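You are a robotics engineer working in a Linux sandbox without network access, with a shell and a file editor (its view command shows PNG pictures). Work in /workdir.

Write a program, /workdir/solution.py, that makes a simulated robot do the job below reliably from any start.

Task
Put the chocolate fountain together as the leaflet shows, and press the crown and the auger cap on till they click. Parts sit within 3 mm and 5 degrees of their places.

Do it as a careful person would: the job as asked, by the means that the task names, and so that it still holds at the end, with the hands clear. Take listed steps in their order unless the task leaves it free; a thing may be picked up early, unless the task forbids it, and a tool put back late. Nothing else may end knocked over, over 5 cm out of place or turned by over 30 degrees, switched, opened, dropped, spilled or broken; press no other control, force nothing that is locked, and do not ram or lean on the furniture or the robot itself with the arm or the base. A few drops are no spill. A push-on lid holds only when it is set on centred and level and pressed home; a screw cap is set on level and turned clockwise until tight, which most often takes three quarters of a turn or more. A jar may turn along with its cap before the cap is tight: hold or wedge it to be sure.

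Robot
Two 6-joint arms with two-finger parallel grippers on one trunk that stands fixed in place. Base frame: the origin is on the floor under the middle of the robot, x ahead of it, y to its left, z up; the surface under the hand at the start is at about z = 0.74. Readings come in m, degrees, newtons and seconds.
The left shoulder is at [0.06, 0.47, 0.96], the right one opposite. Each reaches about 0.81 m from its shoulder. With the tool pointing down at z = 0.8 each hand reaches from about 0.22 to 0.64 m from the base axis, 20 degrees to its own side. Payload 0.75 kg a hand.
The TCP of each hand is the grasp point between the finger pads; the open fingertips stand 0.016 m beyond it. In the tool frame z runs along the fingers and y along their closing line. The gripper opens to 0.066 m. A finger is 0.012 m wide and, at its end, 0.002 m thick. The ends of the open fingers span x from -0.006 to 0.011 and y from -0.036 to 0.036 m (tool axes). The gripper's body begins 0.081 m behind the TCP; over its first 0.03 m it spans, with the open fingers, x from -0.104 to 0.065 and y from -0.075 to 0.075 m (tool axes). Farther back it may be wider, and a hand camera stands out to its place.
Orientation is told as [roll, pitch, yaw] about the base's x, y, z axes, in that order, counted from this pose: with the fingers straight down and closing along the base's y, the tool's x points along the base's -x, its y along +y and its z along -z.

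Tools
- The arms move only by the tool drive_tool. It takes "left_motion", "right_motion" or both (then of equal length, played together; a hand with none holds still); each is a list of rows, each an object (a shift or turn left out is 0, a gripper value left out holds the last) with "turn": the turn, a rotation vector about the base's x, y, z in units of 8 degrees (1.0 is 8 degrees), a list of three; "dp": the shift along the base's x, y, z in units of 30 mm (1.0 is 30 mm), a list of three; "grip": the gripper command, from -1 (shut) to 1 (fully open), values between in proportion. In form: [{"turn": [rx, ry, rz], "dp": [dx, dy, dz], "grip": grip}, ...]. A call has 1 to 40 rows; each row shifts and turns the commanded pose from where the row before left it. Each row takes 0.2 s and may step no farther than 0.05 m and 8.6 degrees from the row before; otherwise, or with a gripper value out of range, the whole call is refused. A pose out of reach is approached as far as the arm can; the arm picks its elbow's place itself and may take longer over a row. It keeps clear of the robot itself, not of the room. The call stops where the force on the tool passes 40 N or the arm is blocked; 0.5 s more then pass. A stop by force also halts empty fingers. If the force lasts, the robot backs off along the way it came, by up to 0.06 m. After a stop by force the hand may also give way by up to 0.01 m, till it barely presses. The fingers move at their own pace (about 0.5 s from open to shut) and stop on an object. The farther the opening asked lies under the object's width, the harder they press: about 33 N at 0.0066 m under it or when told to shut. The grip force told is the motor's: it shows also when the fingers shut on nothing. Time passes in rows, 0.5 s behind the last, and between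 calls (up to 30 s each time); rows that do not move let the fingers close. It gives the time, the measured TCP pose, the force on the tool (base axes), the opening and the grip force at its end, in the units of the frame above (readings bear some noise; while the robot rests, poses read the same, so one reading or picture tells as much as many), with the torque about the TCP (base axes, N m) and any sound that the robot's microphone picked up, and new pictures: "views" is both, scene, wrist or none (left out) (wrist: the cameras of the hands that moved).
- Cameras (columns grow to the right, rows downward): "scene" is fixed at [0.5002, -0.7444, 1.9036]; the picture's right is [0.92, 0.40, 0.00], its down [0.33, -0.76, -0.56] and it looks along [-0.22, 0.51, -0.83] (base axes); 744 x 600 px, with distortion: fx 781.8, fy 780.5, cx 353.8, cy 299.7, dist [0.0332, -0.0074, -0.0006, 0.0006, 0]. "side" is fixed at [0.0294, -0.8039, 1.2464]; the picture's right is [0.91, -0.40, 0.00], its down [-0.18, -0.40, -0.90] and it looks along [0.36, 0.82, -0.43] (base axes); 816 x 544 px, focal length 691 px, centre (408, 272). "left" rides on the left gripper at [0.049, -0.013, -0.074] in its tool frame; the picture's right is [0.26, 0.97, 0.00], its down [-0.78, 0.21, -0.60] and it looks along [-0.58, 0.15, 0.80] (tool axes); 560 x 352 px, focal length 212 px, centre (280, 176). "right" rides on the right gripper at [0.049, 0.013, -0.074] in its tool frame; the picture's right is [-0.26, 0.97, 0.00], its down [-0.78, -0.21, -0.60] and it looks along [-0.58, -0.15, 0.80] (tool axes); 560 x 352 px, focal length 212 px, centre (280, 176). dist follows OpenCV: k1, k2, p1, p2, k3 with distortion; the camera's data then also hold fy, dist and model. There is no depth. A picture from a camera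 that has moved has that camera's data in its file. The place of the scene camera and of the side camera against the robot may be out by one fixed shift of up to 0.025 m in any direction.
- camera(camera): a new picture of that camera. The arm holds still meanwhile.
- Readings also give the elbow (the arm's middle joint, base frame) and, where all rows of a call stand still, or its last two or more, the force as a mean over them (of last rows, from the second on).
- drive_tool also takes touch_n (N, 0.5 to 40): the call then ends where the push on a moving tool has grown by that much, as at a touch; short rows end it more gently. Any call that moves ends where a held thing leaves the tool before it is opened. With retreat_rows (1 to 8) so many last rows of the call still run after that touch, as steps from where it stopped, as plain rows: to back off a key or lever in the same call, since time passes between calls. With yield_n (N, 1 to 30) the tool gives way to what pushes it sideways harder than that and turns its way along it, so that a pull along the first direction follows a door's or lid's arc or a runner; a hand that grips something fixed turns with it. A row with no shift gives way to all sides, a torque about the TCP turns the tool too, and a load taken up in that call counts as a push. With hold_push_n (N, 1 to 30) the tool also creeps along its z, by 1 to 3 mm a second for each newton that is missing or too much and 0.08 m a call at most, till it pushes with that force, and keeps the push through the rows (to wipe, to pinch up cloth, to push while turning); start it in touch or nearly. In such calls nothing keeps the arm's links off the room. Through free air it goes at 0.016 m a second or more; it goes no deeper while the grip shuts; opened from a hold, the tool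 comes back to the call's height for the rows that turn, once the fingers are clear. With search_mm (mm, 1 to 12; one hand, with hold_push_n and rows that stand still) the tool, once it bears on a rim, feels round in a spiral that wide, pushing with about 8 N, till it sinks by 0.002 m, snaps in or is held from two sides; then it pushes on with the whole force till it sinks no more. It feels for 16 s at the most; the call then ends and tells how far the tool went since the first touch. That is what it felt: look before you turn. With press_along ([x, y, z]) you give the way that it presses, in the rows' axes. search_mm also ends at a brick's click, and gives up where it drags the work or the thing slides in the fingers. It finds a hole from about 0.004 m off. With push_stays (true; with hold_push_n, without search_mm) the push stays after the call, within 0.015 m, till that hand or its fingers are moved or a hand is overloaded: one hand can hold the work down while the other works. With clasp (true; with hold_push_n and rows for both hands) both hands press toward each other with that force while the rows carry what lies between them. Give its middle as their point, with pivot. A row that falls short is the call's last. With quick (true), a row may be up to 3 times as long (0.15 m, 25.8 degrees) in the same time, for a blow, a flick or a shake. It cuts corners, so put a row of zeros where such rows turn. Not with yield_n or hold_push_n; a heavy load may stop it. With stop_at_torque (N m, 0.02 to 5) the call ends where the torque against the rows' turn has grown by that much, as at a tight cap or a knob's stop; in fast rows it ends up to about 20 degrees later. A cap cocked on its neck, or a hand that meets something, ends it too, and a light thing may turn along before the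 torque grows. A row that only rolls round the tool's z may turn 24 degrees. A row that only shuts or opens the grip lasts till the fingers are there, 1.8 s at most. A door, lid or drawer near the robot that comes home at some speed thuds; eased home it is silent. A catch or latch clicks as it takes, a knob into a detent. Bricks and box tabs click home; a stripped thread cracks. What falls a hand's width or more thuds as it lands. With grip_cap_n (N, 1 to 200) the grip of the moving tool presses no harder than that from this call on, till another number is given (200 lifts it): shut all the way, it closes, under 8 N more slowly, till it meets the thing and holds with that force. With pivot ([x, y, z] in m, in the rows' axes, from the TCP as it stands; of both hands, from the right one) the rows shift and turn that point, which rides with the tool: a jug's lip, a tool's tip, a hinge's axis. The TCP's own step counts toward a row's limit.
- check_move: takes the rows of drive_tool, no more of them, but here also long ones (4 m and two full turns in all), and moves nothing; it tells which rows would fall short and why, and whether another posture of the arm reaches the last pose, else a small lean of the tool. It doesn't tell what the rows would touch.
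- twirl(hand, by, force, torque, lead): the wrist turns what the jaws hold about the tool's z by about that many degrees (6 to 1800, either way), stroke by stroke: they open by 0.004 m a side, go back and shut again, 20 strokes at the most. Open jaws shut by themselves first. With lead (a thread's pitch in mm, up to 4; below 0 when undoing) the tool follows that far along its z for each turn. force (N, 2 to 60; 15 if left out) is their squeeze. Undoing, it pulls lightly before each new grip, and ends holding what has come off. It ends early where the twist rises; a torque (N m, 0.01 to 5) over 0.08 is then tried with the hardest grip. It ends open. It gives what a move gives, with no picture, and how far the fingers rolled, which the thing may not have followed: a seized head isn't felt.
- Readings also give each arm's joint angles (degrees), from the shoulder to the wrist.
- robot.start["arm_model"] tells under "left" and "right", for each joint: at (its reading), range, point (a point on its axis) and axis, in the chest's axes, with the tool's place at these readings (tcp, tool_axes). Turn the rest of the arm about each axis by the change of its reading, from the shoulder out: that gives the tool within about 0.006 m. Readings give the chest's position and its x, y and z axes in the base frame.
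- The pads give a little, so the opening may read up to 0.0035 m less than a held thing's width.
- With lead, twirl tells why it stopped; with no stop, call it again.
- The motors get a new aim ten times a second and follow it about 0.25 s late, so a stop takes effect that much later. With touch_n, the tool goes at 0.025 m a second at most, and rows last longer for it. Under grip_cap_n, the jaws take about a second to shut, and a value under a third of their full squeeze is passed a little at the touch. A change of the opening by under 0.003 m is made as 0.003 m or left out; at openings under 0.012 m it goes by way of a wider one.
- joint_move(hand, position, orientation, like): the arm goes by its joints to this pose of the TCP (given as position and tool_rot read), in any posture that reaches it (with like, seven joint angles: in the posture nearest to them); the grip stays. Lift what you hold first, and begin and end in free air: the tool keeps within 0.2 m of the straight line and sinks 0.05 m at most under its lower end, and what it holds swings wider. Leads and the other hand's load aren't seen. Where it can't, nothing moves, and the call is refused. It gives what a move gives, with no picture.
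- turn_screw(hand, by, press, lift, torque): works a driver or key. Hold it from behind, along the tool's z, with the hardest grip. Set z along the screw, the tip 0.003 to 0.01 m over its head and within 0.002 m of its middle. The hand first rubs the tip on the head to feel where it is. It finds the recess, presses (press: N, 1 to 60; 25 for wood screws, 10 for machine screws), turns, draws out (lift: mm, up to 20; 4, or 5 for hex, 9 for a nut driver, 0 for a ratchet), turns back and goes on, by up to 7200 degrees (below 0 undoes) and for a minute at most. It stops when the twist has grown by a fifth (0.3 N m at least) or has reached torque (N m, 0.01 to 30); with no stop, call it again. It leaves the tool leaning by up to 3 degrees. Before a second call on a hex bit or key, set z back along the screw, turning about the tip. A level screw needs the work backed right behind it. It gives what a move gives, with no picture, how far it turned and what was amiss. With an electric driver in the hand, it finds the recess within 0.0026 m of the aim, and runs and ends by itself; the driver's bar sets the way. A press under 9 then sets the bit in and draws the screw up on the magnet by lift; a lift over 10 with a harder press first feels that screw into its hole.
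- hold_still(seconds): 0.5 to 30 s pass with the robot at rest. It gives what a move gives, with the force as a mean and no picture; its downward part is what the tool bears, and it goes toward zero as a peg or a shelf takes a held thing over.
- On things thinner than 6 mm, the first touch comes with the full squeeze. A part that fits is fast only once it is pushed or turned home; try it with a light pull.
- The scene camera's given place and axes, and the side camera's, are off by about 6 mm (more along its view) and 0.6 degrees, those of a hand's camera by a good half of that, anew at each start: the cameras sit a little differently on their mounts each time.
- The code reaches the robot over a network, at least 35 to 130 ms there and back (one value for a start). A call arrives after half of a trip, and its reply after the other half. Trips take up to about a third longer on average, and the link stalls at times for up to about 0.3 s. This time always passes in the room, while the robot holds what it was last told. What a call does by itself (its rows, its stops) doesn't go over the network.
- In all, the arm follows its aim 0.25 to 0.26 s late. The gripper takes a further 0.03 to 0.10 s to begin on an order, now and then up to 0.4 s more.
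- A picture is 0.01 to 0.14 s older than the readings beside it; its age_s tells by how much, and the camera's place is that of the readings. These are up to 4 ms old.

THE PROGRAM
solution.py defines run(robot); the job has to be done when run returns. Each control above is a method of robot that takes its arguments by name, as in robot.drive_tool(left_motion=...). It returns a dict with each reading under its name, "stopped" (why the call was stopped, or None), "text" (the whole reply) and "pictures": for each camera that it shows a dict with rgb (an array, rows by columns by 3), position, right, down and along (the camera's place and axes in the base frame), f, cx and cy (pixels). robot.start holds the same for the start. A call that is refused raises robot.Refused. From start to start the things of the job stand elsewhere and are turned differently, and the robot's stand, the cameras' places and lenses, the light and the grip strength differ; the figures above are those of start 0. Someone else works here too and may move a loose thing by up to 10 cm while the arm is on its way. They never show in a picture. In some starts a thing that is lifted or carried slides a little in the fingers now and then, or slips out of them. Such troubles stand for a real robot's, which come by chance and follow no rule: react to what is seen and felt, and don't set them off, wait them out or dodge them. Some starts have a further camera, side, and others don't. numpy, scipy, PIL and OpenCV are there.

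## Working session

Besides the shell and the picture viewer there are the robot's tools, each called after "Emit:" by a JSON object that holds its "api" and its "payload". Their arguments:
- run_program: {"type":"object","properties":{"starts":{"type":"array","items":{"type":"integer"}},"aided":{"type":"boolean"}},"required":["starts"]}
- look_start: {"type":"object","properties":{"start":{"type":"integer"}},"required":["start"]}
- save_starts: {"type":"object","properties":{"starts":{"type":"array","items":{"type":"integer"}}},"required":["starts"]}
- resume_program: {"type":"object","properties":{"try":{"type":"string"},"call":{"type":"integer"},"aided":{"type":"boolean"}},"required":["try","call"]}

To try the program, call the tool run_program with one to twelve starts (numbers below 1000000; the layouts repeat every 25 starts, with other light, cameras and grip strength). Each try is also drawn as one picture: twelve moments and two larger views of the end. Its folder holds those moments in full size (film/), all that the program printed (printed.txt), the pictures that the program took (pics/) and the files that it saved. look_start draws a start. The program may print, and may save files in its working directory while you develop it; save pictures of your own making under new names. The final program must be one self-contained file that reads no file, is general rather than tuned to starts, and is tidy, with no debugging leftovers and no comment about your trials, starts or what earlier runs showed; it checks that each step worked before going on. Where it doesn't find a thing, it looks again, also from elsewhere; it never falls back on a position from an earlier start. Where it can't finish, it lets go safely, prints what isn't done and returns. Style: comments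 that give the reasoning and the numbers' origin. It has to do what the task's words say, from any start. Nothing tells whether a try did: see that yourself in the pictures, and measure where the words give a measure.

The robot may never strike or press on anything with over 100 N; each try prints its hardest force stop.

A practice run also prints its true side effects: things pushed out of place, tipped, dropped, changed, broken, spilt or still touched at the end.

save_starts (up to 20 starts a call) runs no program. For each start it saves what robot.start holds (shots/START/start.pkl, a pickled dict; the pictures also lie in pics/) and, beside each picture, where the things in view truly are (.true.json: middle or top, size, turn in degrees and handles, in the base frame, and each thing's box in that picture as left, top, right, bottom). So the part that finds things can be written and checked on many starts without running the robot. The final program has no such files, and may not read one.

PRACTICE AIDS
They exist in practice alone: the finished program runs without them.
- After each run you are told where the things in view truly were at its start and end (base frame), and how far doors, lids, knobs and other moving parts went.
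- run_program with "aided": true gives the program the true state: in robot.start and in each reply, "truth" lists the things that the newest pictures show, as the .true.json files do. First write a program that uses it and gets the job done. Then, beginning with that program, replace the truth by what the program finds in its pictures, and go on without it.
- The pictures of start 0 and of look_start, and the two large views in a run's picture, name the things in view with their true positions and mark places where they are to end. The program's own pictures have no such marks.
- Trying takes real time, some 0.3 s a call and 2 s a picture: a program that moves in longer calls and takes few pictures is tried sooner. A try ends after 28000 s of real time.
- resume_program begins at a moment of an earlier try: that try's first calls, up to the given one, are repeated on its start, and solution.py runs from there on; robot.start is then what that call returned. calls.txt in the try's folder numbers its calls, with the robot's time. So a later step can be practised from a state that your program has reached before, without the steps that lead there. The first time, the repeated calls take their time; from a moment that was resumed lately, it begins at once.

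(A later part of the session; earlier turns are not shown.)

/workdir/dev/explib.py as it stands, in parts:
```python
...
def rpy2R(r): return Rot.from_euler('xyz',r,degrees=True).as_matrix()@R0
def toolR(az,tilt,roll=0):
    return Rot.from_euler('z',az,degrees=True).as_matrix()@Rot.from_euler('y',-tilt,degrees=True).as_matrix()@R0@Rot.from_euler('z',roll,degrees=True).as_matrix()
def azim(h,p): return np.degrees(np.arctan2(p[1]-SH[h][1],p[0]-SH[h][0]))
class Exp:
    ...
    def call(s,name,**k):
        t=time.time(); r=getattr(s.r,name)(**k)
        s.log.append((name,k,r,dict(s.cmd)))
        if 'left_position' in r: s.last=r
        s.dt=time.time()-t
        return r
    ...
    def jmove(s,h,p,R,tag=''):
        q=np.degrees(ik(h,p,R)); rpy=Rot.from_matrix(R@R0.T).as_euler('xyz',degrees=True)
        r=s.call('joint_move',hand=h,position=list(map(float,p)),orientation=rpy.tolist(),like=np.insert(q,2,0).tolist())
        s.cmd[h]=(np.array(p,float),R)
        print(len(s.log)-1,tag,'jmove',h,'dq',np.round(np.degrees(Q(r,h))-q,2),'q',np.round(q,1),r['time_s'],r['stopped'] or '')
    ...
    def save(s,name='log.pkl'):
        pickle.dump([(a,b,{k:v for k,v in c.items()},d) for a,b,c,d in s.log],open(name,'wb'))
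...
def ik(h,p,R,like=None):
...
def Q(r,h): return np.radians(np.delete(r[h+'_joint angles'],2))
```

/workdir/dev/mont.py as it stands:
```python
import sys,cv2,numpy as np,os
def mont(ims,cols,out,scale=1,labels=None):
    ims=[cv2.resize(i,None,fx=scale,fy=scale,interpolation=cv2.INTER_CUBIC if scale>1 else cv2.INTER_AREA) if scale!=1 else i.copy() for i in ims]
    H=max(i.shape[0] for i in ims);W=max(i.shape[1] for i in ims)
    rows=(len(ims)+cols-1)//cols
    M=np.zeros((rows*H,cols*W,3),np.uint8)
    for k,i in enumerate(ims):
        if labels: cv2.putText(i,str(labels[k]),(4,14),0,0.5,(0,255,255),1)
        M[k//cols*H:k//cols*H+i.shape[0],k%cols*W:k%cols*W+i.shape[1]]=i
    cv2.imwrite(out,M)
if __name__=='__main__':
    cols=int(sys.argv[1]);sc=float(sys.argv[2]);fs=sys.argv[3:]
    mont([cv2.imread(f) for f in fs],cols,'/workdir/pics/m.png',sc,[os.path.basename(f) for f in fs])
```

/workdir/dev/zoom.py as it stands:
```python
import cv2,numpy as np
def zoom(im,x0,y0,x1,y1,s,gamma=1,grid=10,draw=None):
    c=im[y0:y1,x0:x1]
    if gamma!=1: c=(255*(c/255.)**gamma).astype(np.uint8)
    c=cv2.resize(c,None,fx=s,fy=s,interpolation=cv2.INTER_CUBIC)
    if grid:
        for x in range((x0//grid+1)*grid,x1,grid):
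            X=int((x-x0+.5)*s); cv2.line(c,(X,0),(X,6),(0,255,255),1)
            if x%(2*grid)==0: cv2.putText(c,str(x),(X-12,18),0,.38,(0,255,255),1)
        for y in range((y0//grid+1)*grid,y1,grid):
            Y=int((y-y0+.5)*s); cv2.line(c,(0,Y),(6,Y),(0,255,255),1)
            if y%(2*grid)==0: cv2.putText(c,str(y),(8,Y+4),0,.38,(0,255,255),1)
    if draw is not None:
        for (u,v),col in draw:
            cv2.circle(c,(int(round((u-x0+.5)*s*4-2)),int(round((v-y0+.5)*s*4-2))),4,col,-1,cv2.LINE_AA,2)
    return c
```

Emit:
{"api": "run_program", "payload": {"starts": [3,4], "aided": true}}

```text
start 3: the program ran to its end; ended at 161 s after 119 calls; force stops 0; side effects: none; picture: runs/006_start3/film.png
truly, at the start (base frame, m): fountain base middle [0.435, 0.0, 0.791], turned -90.0 degrees; auger bearing middle [0.478, 0.26, 0.744], turned -87.0 degrees; fountain auger middle [0.493, 0.135, 0.829], turned -78.0 degrees; fountain tower middle [0.305, 0.316, 0.824], turned 138.0 degrees; large tier middle [0.451, -0.173, 0.755], turned -82.0 degrees; tier spacer middle [0.456, 0.342, 0.746], turned 97.0 degrees; medium tier middle [0.313, -0.224, 0.755], turned -69.0 degrees; tier spacer middle [0.31, -0.122, 0.746], turned 108.0 degrees; small tier middle [0.372, 0.153, 0.755], turned -1.0 degrees; fountain crown middle [0.454, -0.346, 0.751], turned -66.0 degrees; auger cap middle [0.285, 0.055, 0.75], turned -86.0 degrees; leaflet middle [0.638, -0.238, 0.873], turned -89.0 degrees
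truly, at the end (base frame, m): fountain base middle [0.435, 0.0, 0.791], turned -90.0 degrees; auger bearing middle [0.478, 0.26, 0.744], turned -87.0 degrees; fountain auger middle [0.493, 0.135, 0.829], turned -78.0 degrees; fountain tower middle [0.305, 0.316, 0.824], turned 138.0 degrees; large tier middle [0.451, -0.173, 0.755], turned -82.0 degrees; tier spacer middle [0.456, 0.342, 0.746], turned 97.0 degrees; medium tier middle [0.313, -0.224, 0.755], turned -69.0 degrees; tier spacer middle [0.31, -0.122, 0.746], turned 108.0 degrees; small tier middle [0.372, 0.153, 0.755], turned -1.0 degrees; fountain crown middle [0.454, -0.346, 0.751], turned -66.0 degrees; auger cap middle [0.285, 0.055, 0.75], turned -86.0 degrees; carousel post middle [0.514, -0.501, 0.819], turned -90.0 degrees; leaflet middle [0.626, 0.215, 0.873], turned 90.0 degrees; leaflet middle [0.638, -0.238, 0.873], turned -89.0 degrees; carousel spindle middle [0.514, -0.57, 0.832], turned -90.0 degrees
1  jmove right dq [-0.01  1.15 -0.07  0.   -0.09  0.2 ] q [ 35.3 -12.1  95.6   0.   96.5   0. ] 1.4 
2  jmove left dq [ 0.15  1.11 -0.08 -0.    0.77  0.2 ] q [57.4 11.6 86.2  0.  37.2 -0. ] 3.4 
61  jmove left dq [ 0.12  1.17 -0.01  0.1  -0.36 -0.1 ] q [ 49.2 -11.7 114.4  -0.   77.3  -0. ] 82.9

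start 4: the program ran to its end; ended at 155 s after 119 calls; force stops 0; side effects: none; picture: runs/006_start4/film.png
truly, at the start (base frame, m): fountain base middle [0.444, 0.043, 0.791], turned -88.0 degrees; auger bearing middle [0.544, 0.274, 0.744], turned -146.0 degrees; fountain auger middle [0.47, 0.159, 0.829], turned -74.0 degrees; fountain tower middle [0.462, 0.356, 0.824], turned 4.0 degrees; large tier middle [0.453, -0.115, 0.755], turned -88.0 degrees; tier spacer middle [0.345, 0.222, 0.746], turned 69.0 degrees; medium tier middle [0.386, -0.254, 0.755], turned -56.0 degrees; tier spacer middle [0.543, -0.345, 0.746], turned -120.0 degrees; small tier middle [0.458, 0.266, 0.755], turned 105.0 degrees; fountain crown middle [0.515, -0.238, 0.751], turned 89.0 degrees; auger cap middle [0.319, -0.142, 0.75], turned -177.0 degrees; leaflet middle [0.696, -0.171, 0.873], turned -87.0 degrees; leaflet middle [0.676, 0.265, 0.873], turned 90.0 degrees; carousel post middle [0.564, -0.451, 0.819], turned -90.0 degrees
truly, at the end (base frame, m): fountain base middle [0.444, 0.043, 0.791], turned -88.0 degrees; auger bearing middle [0.544, 0.274, 0.744], turned -146.0 degrees; fountain auger middle [0.47, 0.159, 0.829], turned -74.0 degrees; fountain tower middle [0.462, 0.356, 0.824], turned 4.0 degrees; large tier middle [0.453, -0.115, 0.755], turned -88.0 degrees; tier spacer middle [0.345, 0.222, 0.746], turned 69.0 degrees; medium tier middle [0.386, -0.254, 0.755], turned -56.0 degrees; tier spacer middle [0.543, -0.345, 0.746], turned -120.0 degrees; small tier middle [0.458, 0.266, 0.755], turned 105.0 degrees; fountain crown middle [0.515, -0.238, 0.751], turned 89.0 degrees; auger cap middle [0.319, -0.142, 0.75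], turned -177.0 degrees; carousel post middle [0.564, -0.451, 0.819], turned -90.0 degrees; carousel spindle middle [0.564, -0.52, 0.832], turned -90.0 degrees
1  jmove right dq [ 0.09  1.15  0.03  0.   -0.39 -0.  ] q [ 35.3 -12.1  95.6   0.   96.5   0. ] 1.4 
2  jmove left dq [-0.15  2.01 -0.08  0.1   0.57 -0.1 ] q [57.4 11.6 86.2  0.  37.2 -0. ] 3.3 
61  jmove left dq [ 0.12  1.27 -0.01 -0.1  -0.26  0.  ] q [ 49.2 -11.7 114.4  -0.   77.3  -0. ] 79.9
```

```bash
cd /workdir/dev; python -c "import matplotlib; print(matplotlib.__version__)"; python - <<'E'
from vis import *
for s in (3,4):
    L=pickle.load(open(f'../runs/006_start{s}/log.pkl','rb')); h='left'
    print(s)
    for i,(n,k,r,c) in enumerate(L):
        if i<2 or (s==4 and i>61): continue
        qc=X.ik(h,*c[h]); q=X.ik(h,np.array(r[h+'_position']),X.rpy2R(r[h+'_tool_rot']),qc)
        print(i,n[:5],len(k.get(h+'_motion',[])),r['time_s'],np.degrees(qc).round(1),np.degrees(q-qc).round(2),(np.degrees(X.Q(r,h)-qc)).round(1)[3:],r[h+'_force'])
E
```

```text
3
2 joint 0 3.4 [60.1 12.  72.5 -0.  95.6 60.1] [ -2.5    0.61  13.76   0.02 -57.67 -59.83] [  0.  -57.6 -59.9] [3.4, -3.6, 2.2]
3 drive 1 4.3 [57.6 11.8 86.4  0.2 37.4  0.2] [-0.06  0.83  0.18 -0.25  0.29 -0.02] [-0.4  0.3  0. ] [3.9, -3.0, 1.8]
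4 drive 1 5.1 [57.8 12.  86.6  0.4 37.6  0.4] [-0.2   0.62  0.4  -0.03 -0.12 -0.07] [-0.  -0.1 -0.2] [1.1, -2.7, 1.6]
5 drive 1 5.9 [58.  12.2 86.8  0.6 37.8  0.6] [-0.16  0.39  0.3  -0.34  0.1   0.22] [-0.2  0.2  0.1] [0.2, -0.9, 1.0]
6 drive 1 6.9 [58.2 12.4 87.   0.8 38.   0.8] [-0.24  0.27  0.32  0.22  0.09 -0.41] [ 0.1  0.1 -0.3] [-0.9, 1.7, 1.4]
7 drive 1 7.8 [58.4 12.6 87.2  1.  38.2  1. ] [-0.24  0.12  0.4  -0.03 -0.25 -0.19] [-0.1 -0.1 -0.2] [-0.5, 2.0, 1.5]
8 drive 1 8.6 [58.6 12.8 87.4  1.2 38.4  1.2] [-0.21  0.18  0.2   0.09 -0.04 -0.14] [ 0.1 -0.  -0.2] [-0.5, 0.3, 1.7]
9 drive 1 9.4 [58.8 13.  87.6  1.4 38.6  1.4] [-0.07  0.33  0.01 -0.2   0.4   0.1 ] [-0.3  0.4  0.2] [-0.9, 1.2, 1.1]
10 drive 1 10.3 [59.  13.2 87.8  1.6 38.8  1.6] [-0.01  0.28  0.11 -0.52  0.13  0.36] [-0.4  0.2  0.2] [0.1, -0.9, 2.2]
11 drive 1 11.1 [59.2 13.4 88.   1.8 39.   1.8] [ 0.01  0.07  0.3  -0.48  0.02  0.32] [-0.5 -0.   0.3] [0.1, 0.4, 0.9]
12 drive 1 11.9 [59.4 13.6 88.2  2.  39.2  2. ] [-0.16  0.12  0.33 -0.13  0.    0.22] [-0.1 -0.   0.1] [0.0, 0.7, 1.9]
13 drive 1 12.7 [59.2 13.4 88.   1.8 39.   1.8] [ 0.02  0.32  0.54  0.15  0.32 -0.19] [ 0.2  0.4 -0.3] [-1.4, 1.1, 1.4]
14 drive 1 13.6 [59.  13.2 87.8  1.6 38.8  1.6] [ 0.11  0.45  0.84  0.4   0.5  -0.19] [ 0.3  0.5 -0.2] [-2.5, 3.9, -1.1]
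15 drive 1 14.4 [58.8 13.  87.6  1.4 38.6  1.4] [ 0.12  0.66  0.88  0.3   0.19 -0.34] [ 0.3  0.4 -0.4] [-0.1, -0.3, -0.3]
16 drive 1 15.2 [58.6 12.8 87.4  1.2 38.4  1.2] [0.2  0.88 0.96 0.25 0.19 0.11] [0.3 0.3 0. ] [-1.5, 2.9, -2.4]
17 drive 1 16.1 [58.4 12.6 87.2  1.  38.2  1. ] [ 0.09  1.09  1.11  0.41  0.05 -0.15] [ 0.5  0.1 -0.3] [-0.6, -0.1, -3.0]
18 drive 1 16.9 [58.2 12.4 87.   0.8 38.   0.8] [ 0.09  1.27  0.85  0.74  0.24 -0.29] [ 0.7  0.3 -0.3] [-0.4, 1.0, -4.3]
19 drive 1 17.7 [58.  12.2 86.8  0.6 37.8  0.6] [ 0.08  1.45  0.87  0.32  0.16 -0.24] [ 0.4  0.3 -0.4] [2.6, -4.5, -0.7]
20 drive 1 18.5 [57.8 12.  86.6  0.4 37.6  0.4] [ 0.14  1.6   0.98 -0.37  0.31  0.47] [-0.4  0.5  0.5] [2.2, -1.3, -3.2]
21 drive 1 19.4 [57.6 11.8 86.4  0.2 37.4  0.2] [ 0.21  1.79  0.88 -0.31  0.43  0.54] [-0.2  0.6  0.4] [1.3, -2.7, -4.4]
22 drive 1 20.2 [57.4 11.6 86.2  0.  37.2 -0. ] [0.11 1.75 0.78 0.1  0.07 0.19] [-0.   0.2  0.3] [3.3, -5.9, -1.3]
23 drive 1 21.0 [57.2 11.4 86.  -0.2 37.  -0.2] [ 0.28  1.86  0.86 -0.17  0.18  0.52] [-0.1  0.3  0.4] [1.5, -1.9, -3.0]
24 drive 1 21.8 [57.  11.2 85.8 -0.4 36.8 -0.4] [ 0.1   1.83  0.76  0.21  0.4  -0.07] [ 0.3  0.6 -0.2] [1.5, -2.9, -2.7]
25 drive 1 22.7 [56.8 11.  85.6 -0.6 36.6 -0.6] [ 0.22  1.84  0.92 -0.09  0.33  0.12] [-0.   0.5  0. ] [1.5, -1.5, -4.2]
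26 drive 1 23.5 [56.6 10.8 85.4 -0.8 36.4 -0.8] [0.04 1.78 0.84 0.12 0.36 0.12] [0.1 0.5 0. ] [1.8, -3.2, -2.0]
27 drive 1 24.3 [56.4 10.6 85.2 -1.  36.2 -1. ] [0.12 1.87 0.81 0.   0.39 0.29] [0.2 0.5 0.1] [0.5, -2.7, -2.7]
28 drive 1 25.1 [56.2 10.4 85.  -1.2 36.  -1.2] [ 0.26  1.81  0.68 -0.13  0.35  0.11] [-0.2  0.5  0.2] [3.7, -4.4, -1.2]
29 drive 1 26.0 [56.4 10.6 85.2 -1.  36.2 -1. ] [ 0.07  1.55  0.48 -0.19  0.02  0.02] [-0.1  0.1 -0.1] [4.8, -6.1, 1.1]
30 drive 1 26.8 [56.6 10.8 85.4 -0.8 36.4 -0.8] [-0.12  1.32  0.33 -0.19  0.11 -0.27] [-0.2  0.3 -0.3] [2.9, -3.1, -1.4]
31 drive 1 27.6 [56.8 11.  85.6 -0.6 36.6 -0.6] [-0.05  1.08  0.19 -0.36 -0.1  -0.03] [-0.4  0.1  0. ] [2.7, -5.2, 1.0]
32 drive 1 28.5 [57.  11.2 85.8 -0.4 36.8 -0.4] [-0.12  0.9   0.38 -0.2  -0.2  -0.15] [-0.4 -0.   0. ] [3.2, -5.2, 2.3]
33 drive 1 29.3 [57.2 11.4 86.  -0.2 37.  -0.2] [-0.07  0.72  0.19 -0.23 -0.02  0.1 ] [-0.3  0.1  0.1] [2.2, -1.1, 1.0]
34 drive 1 30.1 [57.4 11.6 86.2  0.  37.2 -0. ] [ 0.07  0.5   0.02 -0.68 -0.02  0.56] [-0.7 -0.   0.5] [1.6, -2.0, 1.3]
35 drive 1 30.9 [57.6 11.8 86.4  0.2 37.4  0.2] [-0.08  0.38  0.12 -0.07  0.1  -0.18] [-0.   0.1 -0.2] [1.6, -0.3, 1.5]
36 drive 1 31.8 [57.8 12.  86.6  0.4 37.6  0.4] [-0.26  0.15  0.33  0.03  0.02 -0.38] [ 0.1  0.1 -0.5] [-0.5, 1.2, 2.7]
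37 drive 1 32.6 [58.  12.2 86.8  0.6 37.8  0.6] [-0.18  0.1   0.37 -0.15  0.03 -0.17] [-0.1  0.1 -0.3] [-0.6, 1.3, 2.4]
38 drive 1 33.4 [58.2 12.4 87.   0.8 38.   0.8] [-0.11  0.13  0.42 -0.32 -0.17  0.04] [-0.3 -0.   0. ] [0.4, 0.2, 2.0]
39 drive 1 34.2 [58.4 12.6 87.2  1.  38.2  1. ] [ 0.01  0.16  0.41 -0.35 -0.2   0.18] [-0.4 -0.1  0.2] [0.3, -0.3, 3.1]
40 drive 1 35.1 [58.6 12.8 87.4  1.2 38.4  1.2] [-0.21  0.12  0.33  0.09 -0.1  -0.14] [-0.1  0.1  0. ] [0.1, 0.8, 2.4]
41 hold_ 0 36.2 [58.6 12.8 87.4  1.2 38.4  1.2] [-0.15  0.16  0.33  0.04 -0.04 -0.06] [-0.1  0.1  0. ] [0.0, -0.3, 1.3]
42 hold_ 0 38.8 [58.6 12.8 87.4  1.2 38.4  1.2] [-0.13  0.18  0.42  0.02 -0.06 -0.02] [-0.   0.1  0. ] [-0.6, 0.7, 1.8]
43 hold_ 0 44.4 [58.6 12.8 87.4  1.2 38.4  1.2] [-0.08  0.25  0.49 -0.02  0.    0.06] [-0.   0.1  0. ] [-0.2, 0.7, 1.5]
44 hold_ 0 55.0 [58.6 12.8 87.4  1.2 38.4  1.2] [-0.07  0.29  0.66 -0.03 -0.01  0.08] [-0.   0.2  0. ] [-1.5, 1.3, 0.5]
45 drive 1 55.9 [56.6 10.8 89.4 -2.8 34.4 -2.8] [-0.22  1.44  0.5   0.56  0.18 -0.08] [ 0.6  0.3 -0.2] [6.5, -7.8, 0.6]
46 hold_ 0 57.5 [56.6 10.8 89.4 -2.8 34.4 -2.8] [-0.23  1.4   0.59  0.51  0.13 -0.12] [ 0.5  0.2 -0.2] [5.9, -7.7, 1.4]
47 drive 1 58.3 [58.6 12.8 87.4  1.2 38.4  1.2] [-0.16 -0.15  1.31  0.01 -0.2  -0.56] [-0.  -0.1 -0.6] [-4.9, 6.6, -2.5]
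48 hold_ 0 60.0 [58.6 12.8 87.4  1.2 38.4  1.2] [-0.16 -0.12  1.25  0.12 -0.17 -0.5 ] [ 0.1 -0.  -0.5] [-4.1, 5.8, -2.4]
49 drive 4 61.4 [56.6 10.8 89.4 -2.8 34.4 -2.8] [ 0.29  1.78 -0.03 -0.11  0.77  0.5 ] [-0.   0.8  0.3] [5.8, -8.0, 1.3]
50 hold_ 0 63.0 [56.6 10.8 89.4 -2.8 34.4 -2.8] [0.24 1.7  0.06 0.07 0.66 0.25] [-0.   0.8  0.3] [4.1, -7.9, 0.1]
51 drive 4 64.5 [58.6 12.8 87.4  1.2 38.4  1.2] [-0.05  0.23  0.78 -0.48  0.05  0.06] [-0.4 -0.   0. ] [-5.0, 6.7, -2.2]
52 hold_ 0 66.1 [58.6 12.8 87.4  1.2 38.4  1.2] [-0.05  0.29  0.7  -0.03  0.15  0.1 ] [-0.   0.2  0. ] [-4.0, 6.4, -2.1]
53 drive 12 69.2 [56.6 10.8 89.4 -2.8 34.4 -2.8] [-0.02  1.82  0.02  0.58  0.34 -0.55] [ 0.5  0.5 -0.5] [5.0, -8.6, 1.3]
54 hold_ 0 70.8 [56.6 10.8 89.4 -2.8 34.4 -2.8] [-0.02  1.79  0.04  0.57  0.35 -0.54] [ 0.5  0.5 -0.5] [5.0, -8.5, 1.2]
55 drive 12 73.8 [58.6 12.8 87.4  1.2 38.4  1.2] [-0.04  0.17  1.07 -0.22 -0.39  0.24] [-0.2 -0.3  0.2] [-2.7, 6.0, -1.0]
56 hold_ 0 75.4 [58.6 12.8 87.4  1.2 38.4  1.2] [-0.03  0.21  1.   -0.22 -0.36  0.25] [-0.2 -0.2  0.2] [-3.7, 5.8, -1.8]
57 drive 3 76.7 [54.6  8.8 91.4 -6.8 30.4 -6.8] [ 0.11  1.65  0.23 -0.04  0.43  0.6 ] [-0.2  0.5  0.7] [5.9, -8.5, -0.2]
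58 hold_ 0 78.3 [54.6  8.8 91.4 -6.8 30.4 -6.8] [ 0.13  1.6   0.32 -0.33  0.36  0.8 ] [-0.3  0.5  0.7] [6.2, -7.5, 0.7]
59 drive 3 79.7 [58.6 12.8 87.4  1.2 38.4  1.2] [ 0.07  0.14  1.08 -0.6  -0.16  0.25] [-0.7 -0.   0.3] [-3.8, 5.9, -2.1]
60 hold_ 0 81.3 [58.6 12.8 87.4  1.2 38.4  1.2] [ 0.13  0.24  0.87 -0.72 -0.05  0.54] [-0.6  0.1  0.3] [-3.8, 7.0, -1.8]
61 joint 0 82.9 [58.6 12.8 87.4  1.2 38.4  1.2] [ -9.32 -23.41  27.08  -1.1   38.43  -1.3 ] [-1.1 38.5 -1.3] [4.9, -4.9, -0.6]
62 drive 1 83.8 [ 49.4 -11.5 114.6   0.2  77.5   0.2] [-0.04  0.71  0.24 -0.1  -0.34 -0.28] [-0.1 -0.3 -0.3] [3.3, -4.6, 0.4]
63 drive 1 84.7 [ 49.6 -11.3 114.8   0.4  77.7   0.4] [ 0.03  0.57  0.12 -0.18 -0.09  0.16] [-0.2 -0.1  0.1] [2.3, -2.4, 0.7]
64 drive 1 85.5 [ 49.8 -11.1 115.    0.6  77.9   0.6] [-0.15  0.37  0.25 -0.06 -0.22  0.02] [-0.1 -0.2 -0.1] [1.8, -4.0, 0.7]
65 drive 1 86.3 [ 50.  -10.9 115.2   0.8  78.1   0.8] [-0.04  0.18  0.1  -0.24 -0.19  0.13] [-0.3 -0.2  0.1] [1.0, -0.9, 1.3]
66 drive 1 87.1 [ 50.2 -10.7 115.4   1.   78.3   1. ] [ 0.02  0.11  0.   -0.32 -0.13  0.17] [-0.3 -0.1  0.1] [0.4, 0.0, 1.3]
67 drive 1 88.0 [ 50.4 -10.5 115.6   1.2  78.5   1.2] [-0.16  0.05  0.25  0.02 -0.32 -0.03] [-0.  -0.3 -0.1] [-0.1, 0.4, 1.5]
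68 drive 1 88.8 [ 50.6 -10.3 115.8   1.4  78.7   1.4] [-0.27  0.26  0.01 -0.06  0.   -0.25] [-0.1  0.  -0.2] [0.2, 1.5, 0.4]
69 drive 1 89.6 [ 50.8 -10.1 116.    1.6  78.9   1.6] [-0.18  0.26  0.15 -0.22  0.05 -0.17] [-0.2  0.1 -0.2] [-0.7, 1.6, 0.7]
70 drive 1 90.4 [ 51.   -9.9 116.2   1.8  79.1   1.8] [-0.04  0.15  0.13 -0.07 -0.03 -0.1 ] [-0.1 -0.1 -0.1] [1.1, -0.6, 2.9]
71 drive 1 91.3 [ 51.2  -9.7 116.4   2.   79.3   2. ] [-0.04  0.31 -0.02 -0.13 -0.05 -0.22] [-0.2 -0.1 -0.2] [0.2, 0.0, 1.1]
72 drive 1 92.1 [ 51.   -9.9 116.2   1.8  79.1   1.8] [ 0.03  0.5   0.22  0.14  0.13 -0.26] [ 0.1  0.2 -0.2] [-0.6, 0.0, 0.2]
73 drive 1 92.9 [ 50.8 -10.1 116.    1.6  78.9   1.6] [ 0.18  0.66  0.46  0.13  0.02 -0.08] [ 0.1  0.1 -0.1] [2.5, -2.8, 0.5]
74 drive 1 93.8 [ 50.6 -10.3 115.8   1.4  78.7   1.4] [ 0.18  0.91  0.61  0.3   0.14 -0.08] [ 0.3  0.2 -0.1] [-0.4, -0.4, -1.4]
75 drive 1 94.6 [ 50.4 -10.5 115.6   1.2  78.5   1.2] [ 0.11  1.11  0.74  0.28  0.22 -0.  ] [ 0.3  0.2 -0.1] [0.1, -0.3, -2.9]
76 drive 1 95.4 [ 50.2 -10.7 115.4   1.   78.3   1. ] [0.23 1.21 0.74 0.15 0.23 0.18] [0.1 0.2 0.1] [0.7, -0.5, -2.4]
77 drive 1 96.2 [ 50.  -10.9 115.2   0.8  78.1   0.8] [0.32 1.14 0.76 0.02 0.28 0.33] [-0.   0.3  0.3] [0.8, -1.3, -2.4]
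78 drive 1 97.2 [ 49.8 -11.1 115.    0.6  77.9   0.6] [0.08 1.04 0.81 0.18 0.23 0.2 ] [0.2 0.3 0.1] [0.2, -2.7, -2.2]
79 drive 1 98.0 [ 49.6 -11.3 114.8   0.4  77.7   0.4] [0.25 1.23 0.62 0.06 0.34 0.34] [0.1 0.3 0.3] [0.6, -0.7, -3.1]
80 drive 1 98.8 [ 49.4 -11.5 114.6   0.2  77.5   0.2] [-0.05  1.32  0.68  0.23  0.2   0.04] [ 0.3  0.2 -0. ] [0.8, -2.1, -3.6]
81 drive 1 99.7 [ 49.2 -11.7 114.4   0.   77.3   0. ] [0.18 1.27 0.62 0.11 0.31 0.24] [0.2 0.4 0.2] [-0.2, -1.2, -3.9]
82 drive 1 100.6 [ 49.  -11.9 114.2  -0.2  77.1  -0.2] [0.19 1.22 0.68 0.1  0.39 0.3 ] [0.1 0.4 0.3] [1.3, -1.4, -3.4]
83 drive 1 101.4 [ 48.8 -12.1 114.   -0.4  76.9  -0.4] [-0.12  1.18  0.7   0.29  0.22 -0.01] [0.3 0.2 0. ] [0.4, -0.1, -3.3]
84 drive 1 102.2 [ 48.6 -12.3 113.8  -0.6  76.7  -0.6] [0.12 1.08 0.86 0.19 0.25 0.3 ] [0.2 0.3 0.2] [1.3, -0.5, -2.8]
85 drive 1 103.0 [ 48.4 -12.5 113.6  -0.8  76.5  -0.8] [0.12 1.24 0.68 0.18 0.38 0.35] [0.2 0.4 0.3] [-0.2, -1.2, -2.7]
86 drive 1 103.9 [ 48.2 -12.7 113.4  -1.   76.3  -1. ] [ 0.12  1.25  0.8   0.09  0.13 -0.08] [ 0.1  0.2 -0. ] [0.9, -1.5, -2.5]
87 drive 1 104.7 [ 48.  -12.9 113.2  -1.2  76.1  -1.2] [ 0.27  1.29  0.73 -0.    0.25  0.14] [0.  0.2 0.1] [0.7, -0.8, -2.9]
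88 drive 1 105.5 [ 48.2 -12.7 113.4  -1.   76.3  -1. ] [ 0.06  1.03  0.42 -0.2   0.02 -0.07] [-0.3  0.  -0. ] [2.8, -2.5, -1.1]
89 drive 1 106.4 [ 48.4 -12.5 113.6  -0.8  76.5  -0.8] [ 0.05  0.81  0.26 -0.3  -0.09 -0.11] [-0.3 -0.1 -0.1] [-0.5, -0.5, -1.2]
90 drive 1 107.2 [ 48.6 -12.3 113.8  -0.6  76.7  -0.6] [-0.09  0.59  0.23 -0.3  -0.34 -0.19] [-0.3 -0.3 -0.2] [4.0, -3.1, 1.0]
91 drive 1 108.0 [ 48.8 -12.1 114.   -0.4  76.9  -0.4] [-0.22  0.42  0.06 -0.   -0.28 -0.04] [-0.1 -0.3  0. ] [1.7, -0.8, 0.9]
92 drive 1 108.8 [ 49.  -11.9 114.2  -0.2  77.1  -0.2] [ 0.08  0.2   0.05 -0.21 -0.25  0.16] [-0.3 -0.2  0.1] [0.9, -0.2, 1.0]
93 drive 1 109.7 [ 49.2 -11.7 114.4   0.   77.3   0. ] [-0.03  0.17 -0.07 -0.41 -0.1   0.05] [-0.4 -0.1 -0. ] [0.8, -0.2, 2.7]
94 drive 1 110.5 [ 49.4 -11.5 114.6   0.2  77.5   0.2] [-0.09  0.12  0.12 -0.1  -0.03 -0.13] [-0.1  0.  -0.1] [-0.3, 1.3, 0.4]
95 drive 1 111.3 [ 49.6 -11.3 114.8   0.4  77.7   0.4] [-0.17  0.29 -0.05 -0.29  0.16 -0.21] [-0.3  0.2 -0.3] [-0.4, 0.5, 1.0]
96 drive 1 112.2 [ 49.8 -11.1 115.    0.6  77.9   0.6] [-0.24  0.08  0.16  0.03 -0.04 -0.39] [-0.  -0.1 -0.4] [-0.3, -0.2, 3.1]
97 drive 1 113.0 [ 50.  -10.9 115.2   0.8  78.1   0.8] [-0.26  0.05  0.24 -0.06 -0.1  -0.43] [-0.1 -0.1 -0.5] [0.7, 0.2, 1.6]
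98 drive 1 113.8 [ 50.2 -10.7 115.4   1.   78.3   1. ] [-0.18  0.06  0.37 -0.22 -0.24  0.04] [-0.2 -0.2 -0. ] [0.5, 1.2, 0.5]
99 drive 1 114.7 [ 50.4 -10.5 115.6   1.2  78.5   1.2] [ 0.    0.15  0.25 -0.38 -0.22  0.22] [-0.3 -0.2  0.1] [0.3, 1.4, 0.3]
100 hold_ 0 115.8 [ 50.4 -10.5 115.6   1.2  78.5   1.2] [-0.05  0.15  0.28 -0.28 -0.24  0.15] [-0.3 -0.2  0.1] [-0.5, 1.3, 0.4]
101 hold_ 0 118.4 [ 50.4 -10.5 115.6   1.2  78.5   1.2] [-0.05  0.17  0.31 -0.28 -0.21  0.15] [-0.3 -0.2  0.1] [-0.3, 1.0, 1.1]
102 hold_ 0 124.0 [ 50.4 -10.5 115.6   1.2  78.5   1.2] [ 0.01  0.25  0.32 -0.27 -0.09  0.21] [-0.3 -0.1  0.2] [-0.6, 0.9, 0.4]
103 hold_ 0 134.6 [ 50.4 -10.5 115.6   1.2  78.5   1.2] [-0.01  0.28  0.42 -0.06 -0.12  0.14] [-0.1 -0.1  0.1] [0.7, 0.1, 0.5]
104 drive 1 135.4 [ 48.4 -12.5 117.6  -2.8  74.5  -2.8] [0.34 0.91 0.07 0.15 0.5  0.41] [0.2 0.6 0.3] [5.1, -5.6, 0.1]
105 hold_ 0 137.1 [ 48.4 -12.5 117.6  -2.8  74.5  -2.8] [0.28 0.89 0.13 0.04 0.45 0.28] [-0.   0.5  0.3] [4.0, -4.4, 0.4]
106 drive 1 137.9 [ 50.4 -10.5 115.6   1.2  78.5   1.2] [-0.17 -0.12  0.82 -0.19 -0.22 -0.19] [-0.2 -0.2 -0.2] [-3.6, 3.3, -2.3]
107 hold_ 0 139.5 [ 50.4 -10.5 115.6   1.2  78.5   1.2] [-0.08 -0.06  0.76 -0.08 -0.22 -0.03] [-0.1 -0.2 -0.1] [-2.5, 3.3, -1.4]
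108 drive 4 141.0 [ 48.4 -12.5 117.6  -2.8  74.5  -2.8] [ 0.23  1.11 -0.01  0.14  0.37  0.3 ] [0.2 0.4 0.3] [4.3, -5.4, 1.6]
109 hold_ 0 142.6 [ 48.4 -12.5 117.6  -2.8  74.5  -2.8] [0.23 1.08 0.02 0.04 0.37 0.33] [0.1 0.4 0.3] [3.9, -4.7, 0.4]
110 drive 4 144.0 [ 50.4 -10.5 115.6   1.2  78.5   1.2] [-0.27  0.06  0.87  0.02 -0.25 -0.24] [-0.  -0.2 -0.3] [-3.4, 5.1, -3.0]
111 hold_ 0 145.6 [ 50.4 -10.5 115.6   1.2  78.5   1.2] [-0.29  0.07  0.81  0.12 -0.21 -0.27] [ 0.1 -0.2 -0.3] [-2.4, 4.0, -2.3]
112 drive 12 148.7 [ 48.4 -12.5 117.6  -2.8  74.5  -2.8] [-0.06  1.18  0.02  0.44  0.38 -0.06] [ 0.5  0.4 -0.1] [4.1, -5.4, 0.7]
113 hold_ 0 150.3 [ 48.4 -12.5 117.6  -2.8  74.5  -2.8] [-0.09  1.15  0.04  0.44  0.38 -0.09] [ 0.4  0.4 -0.1] [3.2, -4.0, 1.0]
114 drive 12 153.3 [ 50.4 -10.5 115.6   1.2  78.5   1.2] [ 0.07  0.19  0.73 -0.38 -0.24 -0.02] [-0.4 -0.2  0. ] [-1.8, 3.7, -2.5]
115 hold_ 0 154.9 [ 50.4 -10.5 115.6   1.2  78.5   1.2] [ 0.08  0.3   0.64 -0.27 -0.16  0.08] [-0.3 -0.2  0. ] [-2.9, 3.6, -1.9]
116 drive 3 156.1 [ 46.4 -14.5 119.6  -6.8  70.5  -6.8] [ 0.12  1.17 -0.12  0.31  0.59  0.18] [0.3 0.6 0.1] [4.8, -4.9, 0.8]
117 hold_ 0 157.7 [ 46.4 -14.5 119.6  -6.8  70.5  -6.8] [0.12 1.06 0.02 0.23 0.44 0.02] [0.3 0.4 0. ] [4.4, -3.8, 0.5]
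118 drive 3 159.0 [ 50.4 -10.5 115.6   1.2  78.5   1.2] [ 0.14 -0.05  0.79 -0.38 -0.16  0.05] [-0.4 -0.2  0. ] [-3.5, 4.1, -2.5]
119 hold_ 0 160.6 [ 50.4 -10.5 115.6   1.2  78.5   1.2] [ 0.13 -0.    0.76 -0.28 -0.18  0.03] [-0.3 -0.2  0. ] [-2.2, 3.8, -0.4]
4
2 joint 0 3.3 [51.6 14.2 76.9 -0.  88.9 51.6] [  5.71  -0.68   9.31   0.01 -51.23 -51.53] [  0.1 -51.1 -51.7] [5.8, -9.9, 1.0]
3 drive 1 4.0 [57.6 11.8 86.4  0.2 37.4  0.2] [-0.02  1.61  0.38 -0.52 -0.09  0.37] [-0.5  0.1  0.3] [5.0, -8.0, 0.6]
4 drive 1 4.9 [57.8 12.  86.6  0.4 37.6  0.4] [-0.13  1.33  0.46 -0.15  0.11  0.02] [-0.1  0.4  0. ] [0.2, -1.0, -2.1]
5 drive 1 5.7 [58.  12.2 86.8  0.6 37.8  0.6] [-0.23  1.14  0.46  0.04 -0.02  0.04] [ 0.1  0.1 -0.1] [4.2, -5.9, 1.8]
6 drive 1 6.5 [58.2 12.4 87.   0.8 38.   0.8] [-0.06  0.95  0.32 -0.12 -0.01  0.23] [-0.2  0.1  0.3] [1.7, -3.0, 0.2]
7 drive 1 7.2 [58.4 12.6 87.2  1.  38.2  1. ] [-0.21  0.71  0.29  0.18 -0.04 -0.24] [ 0.1  0.1 -0.3] [0.9, -1.4, 0.6]
8 drive 1 8.0 [58.6 12.8 87.4  1.2 38.4  1.2] [-0.07  0.49  0.41 -0.03 -0.17  0.06] [-0.  -0.1  0. ] [1.4, -1.8, 2.0]
9 drive 1 8.8 [58.8 13.  87.6  1.4 38.6  1.4] [-0.17  0.3   0.36 -0.21 -0.22  0.1 ] [-0.1 -0.  -0.1] [1.0, -0.2, 1.5]
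10 drive 1 9.6 [59.  13.2 87.8  1.6 38.8  1.6] [-0.11  0.13  0.34 -0.43 -0.26  0.2 ] [-0.3 -0.2  0.1] [0.0, -0.8, 3.5]
11 drive 1 10.3 [59.2 13.4 88.   1.8 39.   1.8] [-0.15  0.14  0.36 -0.34 -0.02  0.25] [-0.3  0.1  0.2] [-1.5, 2.2, 1.4]
12 drive 1 11.1 [59.4 13.6 88.2  2.  39.2  2. ] [-0.37  0.26  0.18  0.36 -0.18 -0.56] [ 0.2 -0.  -0.5] [-0.9, 0.1, 1.2]
13 drive 1 11.9 [59.2 13.4 88.   1.8 39.   1.8] [-0.09  0.47  0.41  0.17 -0.01 -0.  ] [0.1 0.1 0. ] [0.6, -0.2, 1.1]
14 drive 1 12.7 [59.  13.2 87.8  1.6 38.8  1.6] [ 0.17  0.67  0.58 -0.02  0.33  0.32] [-0.   0.4  0.2] [-2.6, 3.8, -0.6]
15 drive 1 13.5 [58.8 13.  87.6  1.4 38.6  1.4] [ 0.15  0.9   0.65 -0.01  0.57  0.18] [-0.   0.6  0.1] [-2.0, 3.2, -2.5]
16 drive 1 14.3 [58.6 12.8 87.4  1.2 38.4  1.2] [ 0.03  1.09  0.76  0.25  0.59 -0.24] [ 0.3  0.7 -0.4] [-1.4, 1.4, -2.3]
17 drive 1 15.1 [58.4 12.6 87.2  1.  38.2  1. ] [ 0.08  1.28  0.98  0.54  0.29 -0.33] [ 0.5  0.5 -0.4] [-0.8, 0.2, -2.7]
18 drive 1 15.9 [58.2 12.4 87.   0.8 38.   0.8] [0.14 1.46 0.91 0.38 0.29 0.03] [0.3 0.4 0.1] [0.6, -1.8, -1.3]
19 drive 1 16.7 [58.  12.2 86.8  0.6 37.8  0.6] [ 0.11  1.65  0.83  0.46  0.3  -0.32] [ 0.5  0.5 -0.4] [1.3, -2.8, -2.3]
20 drive 1 17.7 [57.8 12.  86.6  0.4 37.6  0.4] [ 0.16  1.8   0.59  0.31  0.3  -0.2 ] [ 0.3  0.3 -0.3] [3.9, -6.7, -0.7]
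21 drive 1 18.6 [57.6 11.8 86.4  0.2 37.4  0.2] [0.24 1.82 0.8  0.04 0.37 0.13] [-0.   0.4  0.1] [2.4, -3.5, -3.3]
22 drive 1 19.4 [57.4 11.6 86.2  0.  37.2 -0. ] [ 0.27  1.96  0.85 -0.4   0.29  0.48] [-0.4  0.5  0.4] [1.8, -2.9, -3.7]
23 drive 1 20.1 [57.2 11.4 86.  -0.2 37.  -0.2] [ 0.21  1.96  0.72 -0.08  0.53  0.18] [-0.2  0.6  0.3] [1.2, -3.3, -3.4]
24 drive 1 20.9 [57.  11.2 85.8 -0.4 36.8 -0.4] [ 0.11  1.96  0.55 -0.08  0.78  0.02] [-0.   0.8 -0.1] [1.0, -3.0, -3.0]
25 drive 1 21.7 [56.8 11.  85.6 -0.6 36.6 -0.6] [ 0.08  2.05  0.35  0.25  0.78 -0.26] [ 0.2  0.9 -0.2] [0.7, -1.9, -4.4]
26 drive 1 22.5 [56.6 10.8 85.4 -0.8 36.4 -0.8] [ 0.12  1.98  0.51  0.39  0.59 -0.25] [ 0.4  0.7 -0.4] [1.2, -3.3, -3.1]
27 drive 1 23.2 [56.4 10.6 85.2 -1.  36.2 -1. ] [ 0.19  1.83  0.65 -0.05  0.38  0.17] [0.1 0.4 0. ] [2.6, -5.1, -1.1]
28 drive 1 24.0 [56.2 10.4 85.  -1.2 36.  -1.2] [ 0.04  1.78  0.93  0.35  0.13 -0.36] [ 0.4  0.2 -0.4] [2.0, -4.2, -1.0]
29 drive 1 24.9 [56.4 10.6 85.2 -1.  36.2 -1. ] [-0.22  1.56  0.75  0.64 -0.15 -0.64] [ 0.6 -0.  -0.6] [1.2, -2.6, -2.2]
30 drive 1 25.7 [56.6 10.8 85.4 -0.8 36.4 -0.8] [-0.25  1.36  0.51  0.14  0.09 -0.36] [ 0.2  0.2 -0.5] [2.1, -3.6, -1.5]
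31 drive 1 26.5 [56.8 11.  85.6 -0.6 36.6 -0.6] [-0.05  1.09  0.37 -0.27  0.01  0.03] [-0.4  0.2  0.1] [1.6, -1.3, -1.8]
32 drive 1 27.3 [57.  11.2 85.8 -0.4 36.8 -0.4] [-0.18  0.95  0.14  0.09  0.21  0.13] [-0.   0.3  0.2] [1.1, -0.8, 0.4]
33 drive 1 28.1 [57.2 11.4 86.  -0.2 37.  -0.2] [-0.24  0.7   0.37  0.39  0.02 -0.38] [ 0.5  0.2 -0.5] [-0.8, -0.3, -0.2]
34 drive 1 28.9 [57.4 11.6 86.2  0.  37.2 -0. ] [-0.06  0.53  0.12 -0.25  0.16  0.05] [-0.3  0.2  0.1] [-0.2, 1.1, 0.4]
35 drive 1 29.6 [57.6 11.8 86.4  0.2 37.4  0.2] [-0.16  0.37  0.04 -0.58  0.19  0.24] [-0.4  0.3  0. ] [-1.0, 1.5, 0.3]
36 drive 1 30.4 [57.8 12.  86.6  0.4 37.6  0.4] [-0.07  0.28  0.25 -0.73 -0.13  0.5 ] [-0.6  0.1  0.3] [-0.4, 0.1, 2.3]
37 drive 1 31.2 [58.  12.2 86.8  0.6 37.8  0.6] [-0.21  0.36  0.09 -0.07 -0.06 -0.18] [-0.1 -0.1 -0.3] [0.3, -0.6, 2.1]
38 drive 1 32.0 [58.2 12.4 87.   0.8 38.   0.8] [-0.17  0.18  0.48  0.02 -0.38 -0.13] [-0.2 -0.2  0. ] [0.1, 0.0, 1.5]
39 drive 1 32.7 [58.4 12.6 87.2  1.  38.2  1. ] [-0.13  0.39  0.3  -0.02  0.06  0.28] [-0.   0.2  0.3] [-1.6, 2.9, -0.4]
40 drive 1 33.5 [58.6 12.8 87.4  1.2 38.4  1.2] [-0.11  0.45  0.26 -0.26  0.24  0.08] [-0.2  0.3  0.1] [-2.4, 4.2, -0.2]
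41 hold_ 0 34.6 [58.6 12.8 87.4  1.2 38.4  1.2] [-0.14  0.47  0.28 -0.07  0.2  -0.09] [-0.2  0.3  0. ] [1.3, -1.5, 3.0]
42 hold_ 0 37.1 [58.6 12.8 87.4  1.2 38.4  1.2] [-0.14  0.47  0.38 -0.06  0.1  -0.11] [-0.2  0.2  0. ] [1.0, -0.2, 1.4]
43 hold_ 0 42.7 [58.6 12.8 87.4  1.2 38.4  1.2] [-0.1   0.51  0.47 -0.1   0.07 -0.04] [-0.2  0.2  0. ] [1.3, 0.2, 1.0]
44 hold_ 0 53.3 [58.6 12.8 87.4  1.2 38.4  1.2] [-0.06  0.6   0.51 -0.13  0.04  0.02] [-0.2  0.1  0. ] [0.8, 0.5, 1.3]
45 drive 1 54.0 [56.6 10.8 89.4 -2.8 34.4 -2.8] [0.04 1.86 0.14 0.23 0.35 0.35] [0.2 0.5 0.4] [5.5, -8.1, 1.2]
46 hold_ 0 55.6 [56.6 10.8 89.4 -2.8 34.4 -2.8] [0.02 1.7  0.32 0.15 0.2  0.27] [0.1 0.3 0.3] [4.6, -8.0, 0.4]
47 drive 1 56.4 [58.6 12.8 87.4  1.2 38.4  1.2] [-0.07  0.02  1.25 -0.2  -0.41 -0.25] [-0.3 -0.4 -0.2] [-3.6, 5.6, -1.5]
48 hold_ 0 58.0 [58.6 12.8 87.4  1.2 38.4  1.2] [-0.04  0.03  1.22 -0.17 -0.39 -0.18] [-0.2 -0.3 -0.1] [-3.6, 6.2, -1.9]
49 drive 4 59.3 [56.6 10.8 89.4 -2.8 34.4 -2.8] [ 0.12  1.95 -0.12  0.13  0.69  0.26] [0.2 0.8 0.1] [5.2, -7.5, 1.0]
50 hold_ 0 60.9 [56.6 10.8 89.4 -2.8 34.4 -2.8] [ 0.11  1.91 -0.1   0.15  0.71  0.23] [0.2 0.8 0.1] [3.8, -7.1, 0.8]
51 drive 4 62.3 [58.6 12.8 87.4  1.2 38.4  1.2] [-0.1   0.42  0.65 -0.16  0.1  -0.3 ] [-0.3  0.1 -0.2] [-4.8, 6.5, -2.5]
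52 hold_ 0 63.8 [58.6 12.8 87.4  1.2 38.4  1.2] [-0.06  0.44  0.59 -0.31  0.12 -0.07] [-0.3  0.2 -0.2] [-3.0, 6.0, -2.0]
53 drive 12 66.8 [56.6 10.8 89.4 -2.8 34.4 -2.8] [ 0.15  1.86 -0.04  0.16  0.62  0.33] [0.2 0.8 0.3] [4.6, -9.4, 1.1]
54 hold_ 0 68.4 [56.6 10.8 89.4 -2.8 34.4 -2.8] [ 0.13  1.84 -0.06  0.19  0.65  0.3 ] [0.2 0.8 0.2] [4.7, -7.6, 0.5]
55 drive 12 71.4 [58.6 12.8 87.4  1.2 38.4  1.2] [-0.17  0.2   0.96 -0.09 -0.19 -0.41] [-0.  -0.1 -0.6] [-4.0, 6.8, -2.3]
56 hold_ 0 72.9 [58.6 12.8 87.4  1.2 38.4  1.2] [-0.15  0.23  0.89 -0.05 -0.16 -0.35] [-0.  -0.1 -0.4] [-3.2, 6.1, -1.6]
57 drive 3 74.1 [54.6  8.8 91.4 -6.8 30.4 -6.8] [0.14 1.71 0.16 0.45 0.46 0.14] [0.4 0.6 0.2] [4.9, -7.7, 1.6]
58 hold_ 0 75.7 [54.6  8.8 91.4 -6.8 30.4 -6.8] [0.17 1.68 0.22 0.15 0.41 0.35] [0.3 0.6 0.2] [5.2, -6.5, 0.9]
59 drive 3 76.8 [58.6 12.8 87.4  1.2 38.4  1.2] [-0.07  0.36  0.76 -0.3  -0.16 -0.09] [-0.2 -0.  -0.2] [-3.4, 6.9, -2.1]
60 hold_ 0 78.4 [58.6 12.8 87.4  1.2 38.4  1.2] [-0.1   0.43  0.62 -0.06 -0.1  -0.23] [-0.1  0.1 -0.2] [-4.2, 5.9, -1.2]
61 joint 0 79.9 [58.6 12.8 87.4  1.2 38.4  1.2] [ -9.32 -23.32  27.09  -1.3   38.53  -1.15] [-1.3 38.6 -1.2] [4.1, -4.7, -1.0]Traceback (most recent call last):
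  File "<string>", line 1, in <module>
    import matplotlib; print(matplotlib.__version__)
    ^^^^^^^^^^^^^^^^^
ModuleNotFoundError: No module named 'matplotlib'
```

```bash
cd /workdir/dev; cat > e3.py <<'E'
def run(robot):
    e=Exp(robot)
    try:
        h='left'
        p=[.36,.0,1.06]; R=toolR(azim(h,p),45); e.jmove(h,p,R); e.cmd[h]=(np.array(p),R); a=np.radians(azim(h,p)); u=np.array([np.cos(a),np.sin(a),0]); v=np.cross([0,0,1],u)
        def go(d,n=1,still=0,**k):
            e.cmd[h]=(e.cmd[h][0]+n*d,R); e.call('drive_tool',left_motion=[{'dp':(d/.03).tolist()}]*n+[{'dp':[0,0,0]}]*still,**k)
        for i in range(8): go(0*v)
        for i in range(15): go(.0001*v)
        for i in range(15): go(.0004*v)
        for i in range(10): go(.002*v,still=2)
        for i in range(10): go(-.0005*v,4)
        for i in range(15): go(np.array([0,0,-.001]),touch_n=8)
        for i in range(10): go(np.array([0,0,-.003]),3)
    finally:
        e.save()
E
cat explib.py e3.py > ../solution.py
```

```text
(no output)
```

Emit:
{"api": "run_program", "payload": {"starts": [3], "aided": true}}

```text
start 3: the program ran to its end; ended at 85 s after 84 calls; force stops 0; side effects: none; picture: runs/007_start3/film.png
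truly, at the start (base frame, m): fountain base middle [0.435, 0.0, 0.791], turned -90.0 degrees; auger bearing middle [0.478, 0.26, 0.744], turned -87.0 degrees; fountain auger middle [0.493, 0.135, 0.829], turned -78.0 degrees; fountain tower middle [0.305, 0.316, 0.824], turned 138.0 degrees; large tier middle [0.451, -0.173, 0.755], turned -82.0 degrees; tier spacer middle [0.456, 0.342, 0.746], turned 97.0 degrees; medium tier middle [0.313, -0.224, 0.755], turned -69.0 degrees; tier spacer middle [0.31, -0.122, 0.746], turned 108.0 degrees; small tier middle [0.372, 0.153, 0.755], turned -1.0 degrees; fountain crown middle [0.454, -0.346, 0.751], turned -66.0 degrees; auger cap middle [0.285, 0.055, 0.75], turned -86.0 degrees; leaflet middle [0.638, -0.238, 0.873], turned -89.0 degrees
truly, at the end (base frame, m): fountain base middle [0.435, 0.0, 0.791], turned -90.0 degrees; auger bearing middle [0.478, 0.26, 0.744], turned -87.0 degrees; fountain auger middle [0.493, 0.135, 0.829], turned -78.0 degrees; fountain tower middle [0.305, 0.316, 0.824], turned 138.0 degrees; large tier middle [0.451, -0.173, 0.755], turned -82.0 degrees; tier spacer middle [0.456, 0.342, 0.746], turned 97.0 degrees; medium tier middle [0.313, -0.224, 0.755], turned -69.0 degrees; tier spacer middle [0.31, -0.122, 0.746], turned 108.0 degrees; small tier middle [0.372, 0.153, 0.755], turned -1.0 degrees; fountain crown middle [0.454, -0.346, 0.751], turned -66.0 degrees; auger cap middle [0.285, 0.055, 0.75], turned -86.0 degrees; leaflet middle [0.626, 0.215, 0.873], turned 90.0 degrees; leaflet middle [0.638, -0.238, 0.873], turned -89.0 degrees
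1  jmove left dq [ 0.15  1.11  0.12 -0.    0.37  0.1 ] q [57.4 11.6 86.2  0.  37.2 -0. ] 2.0
```

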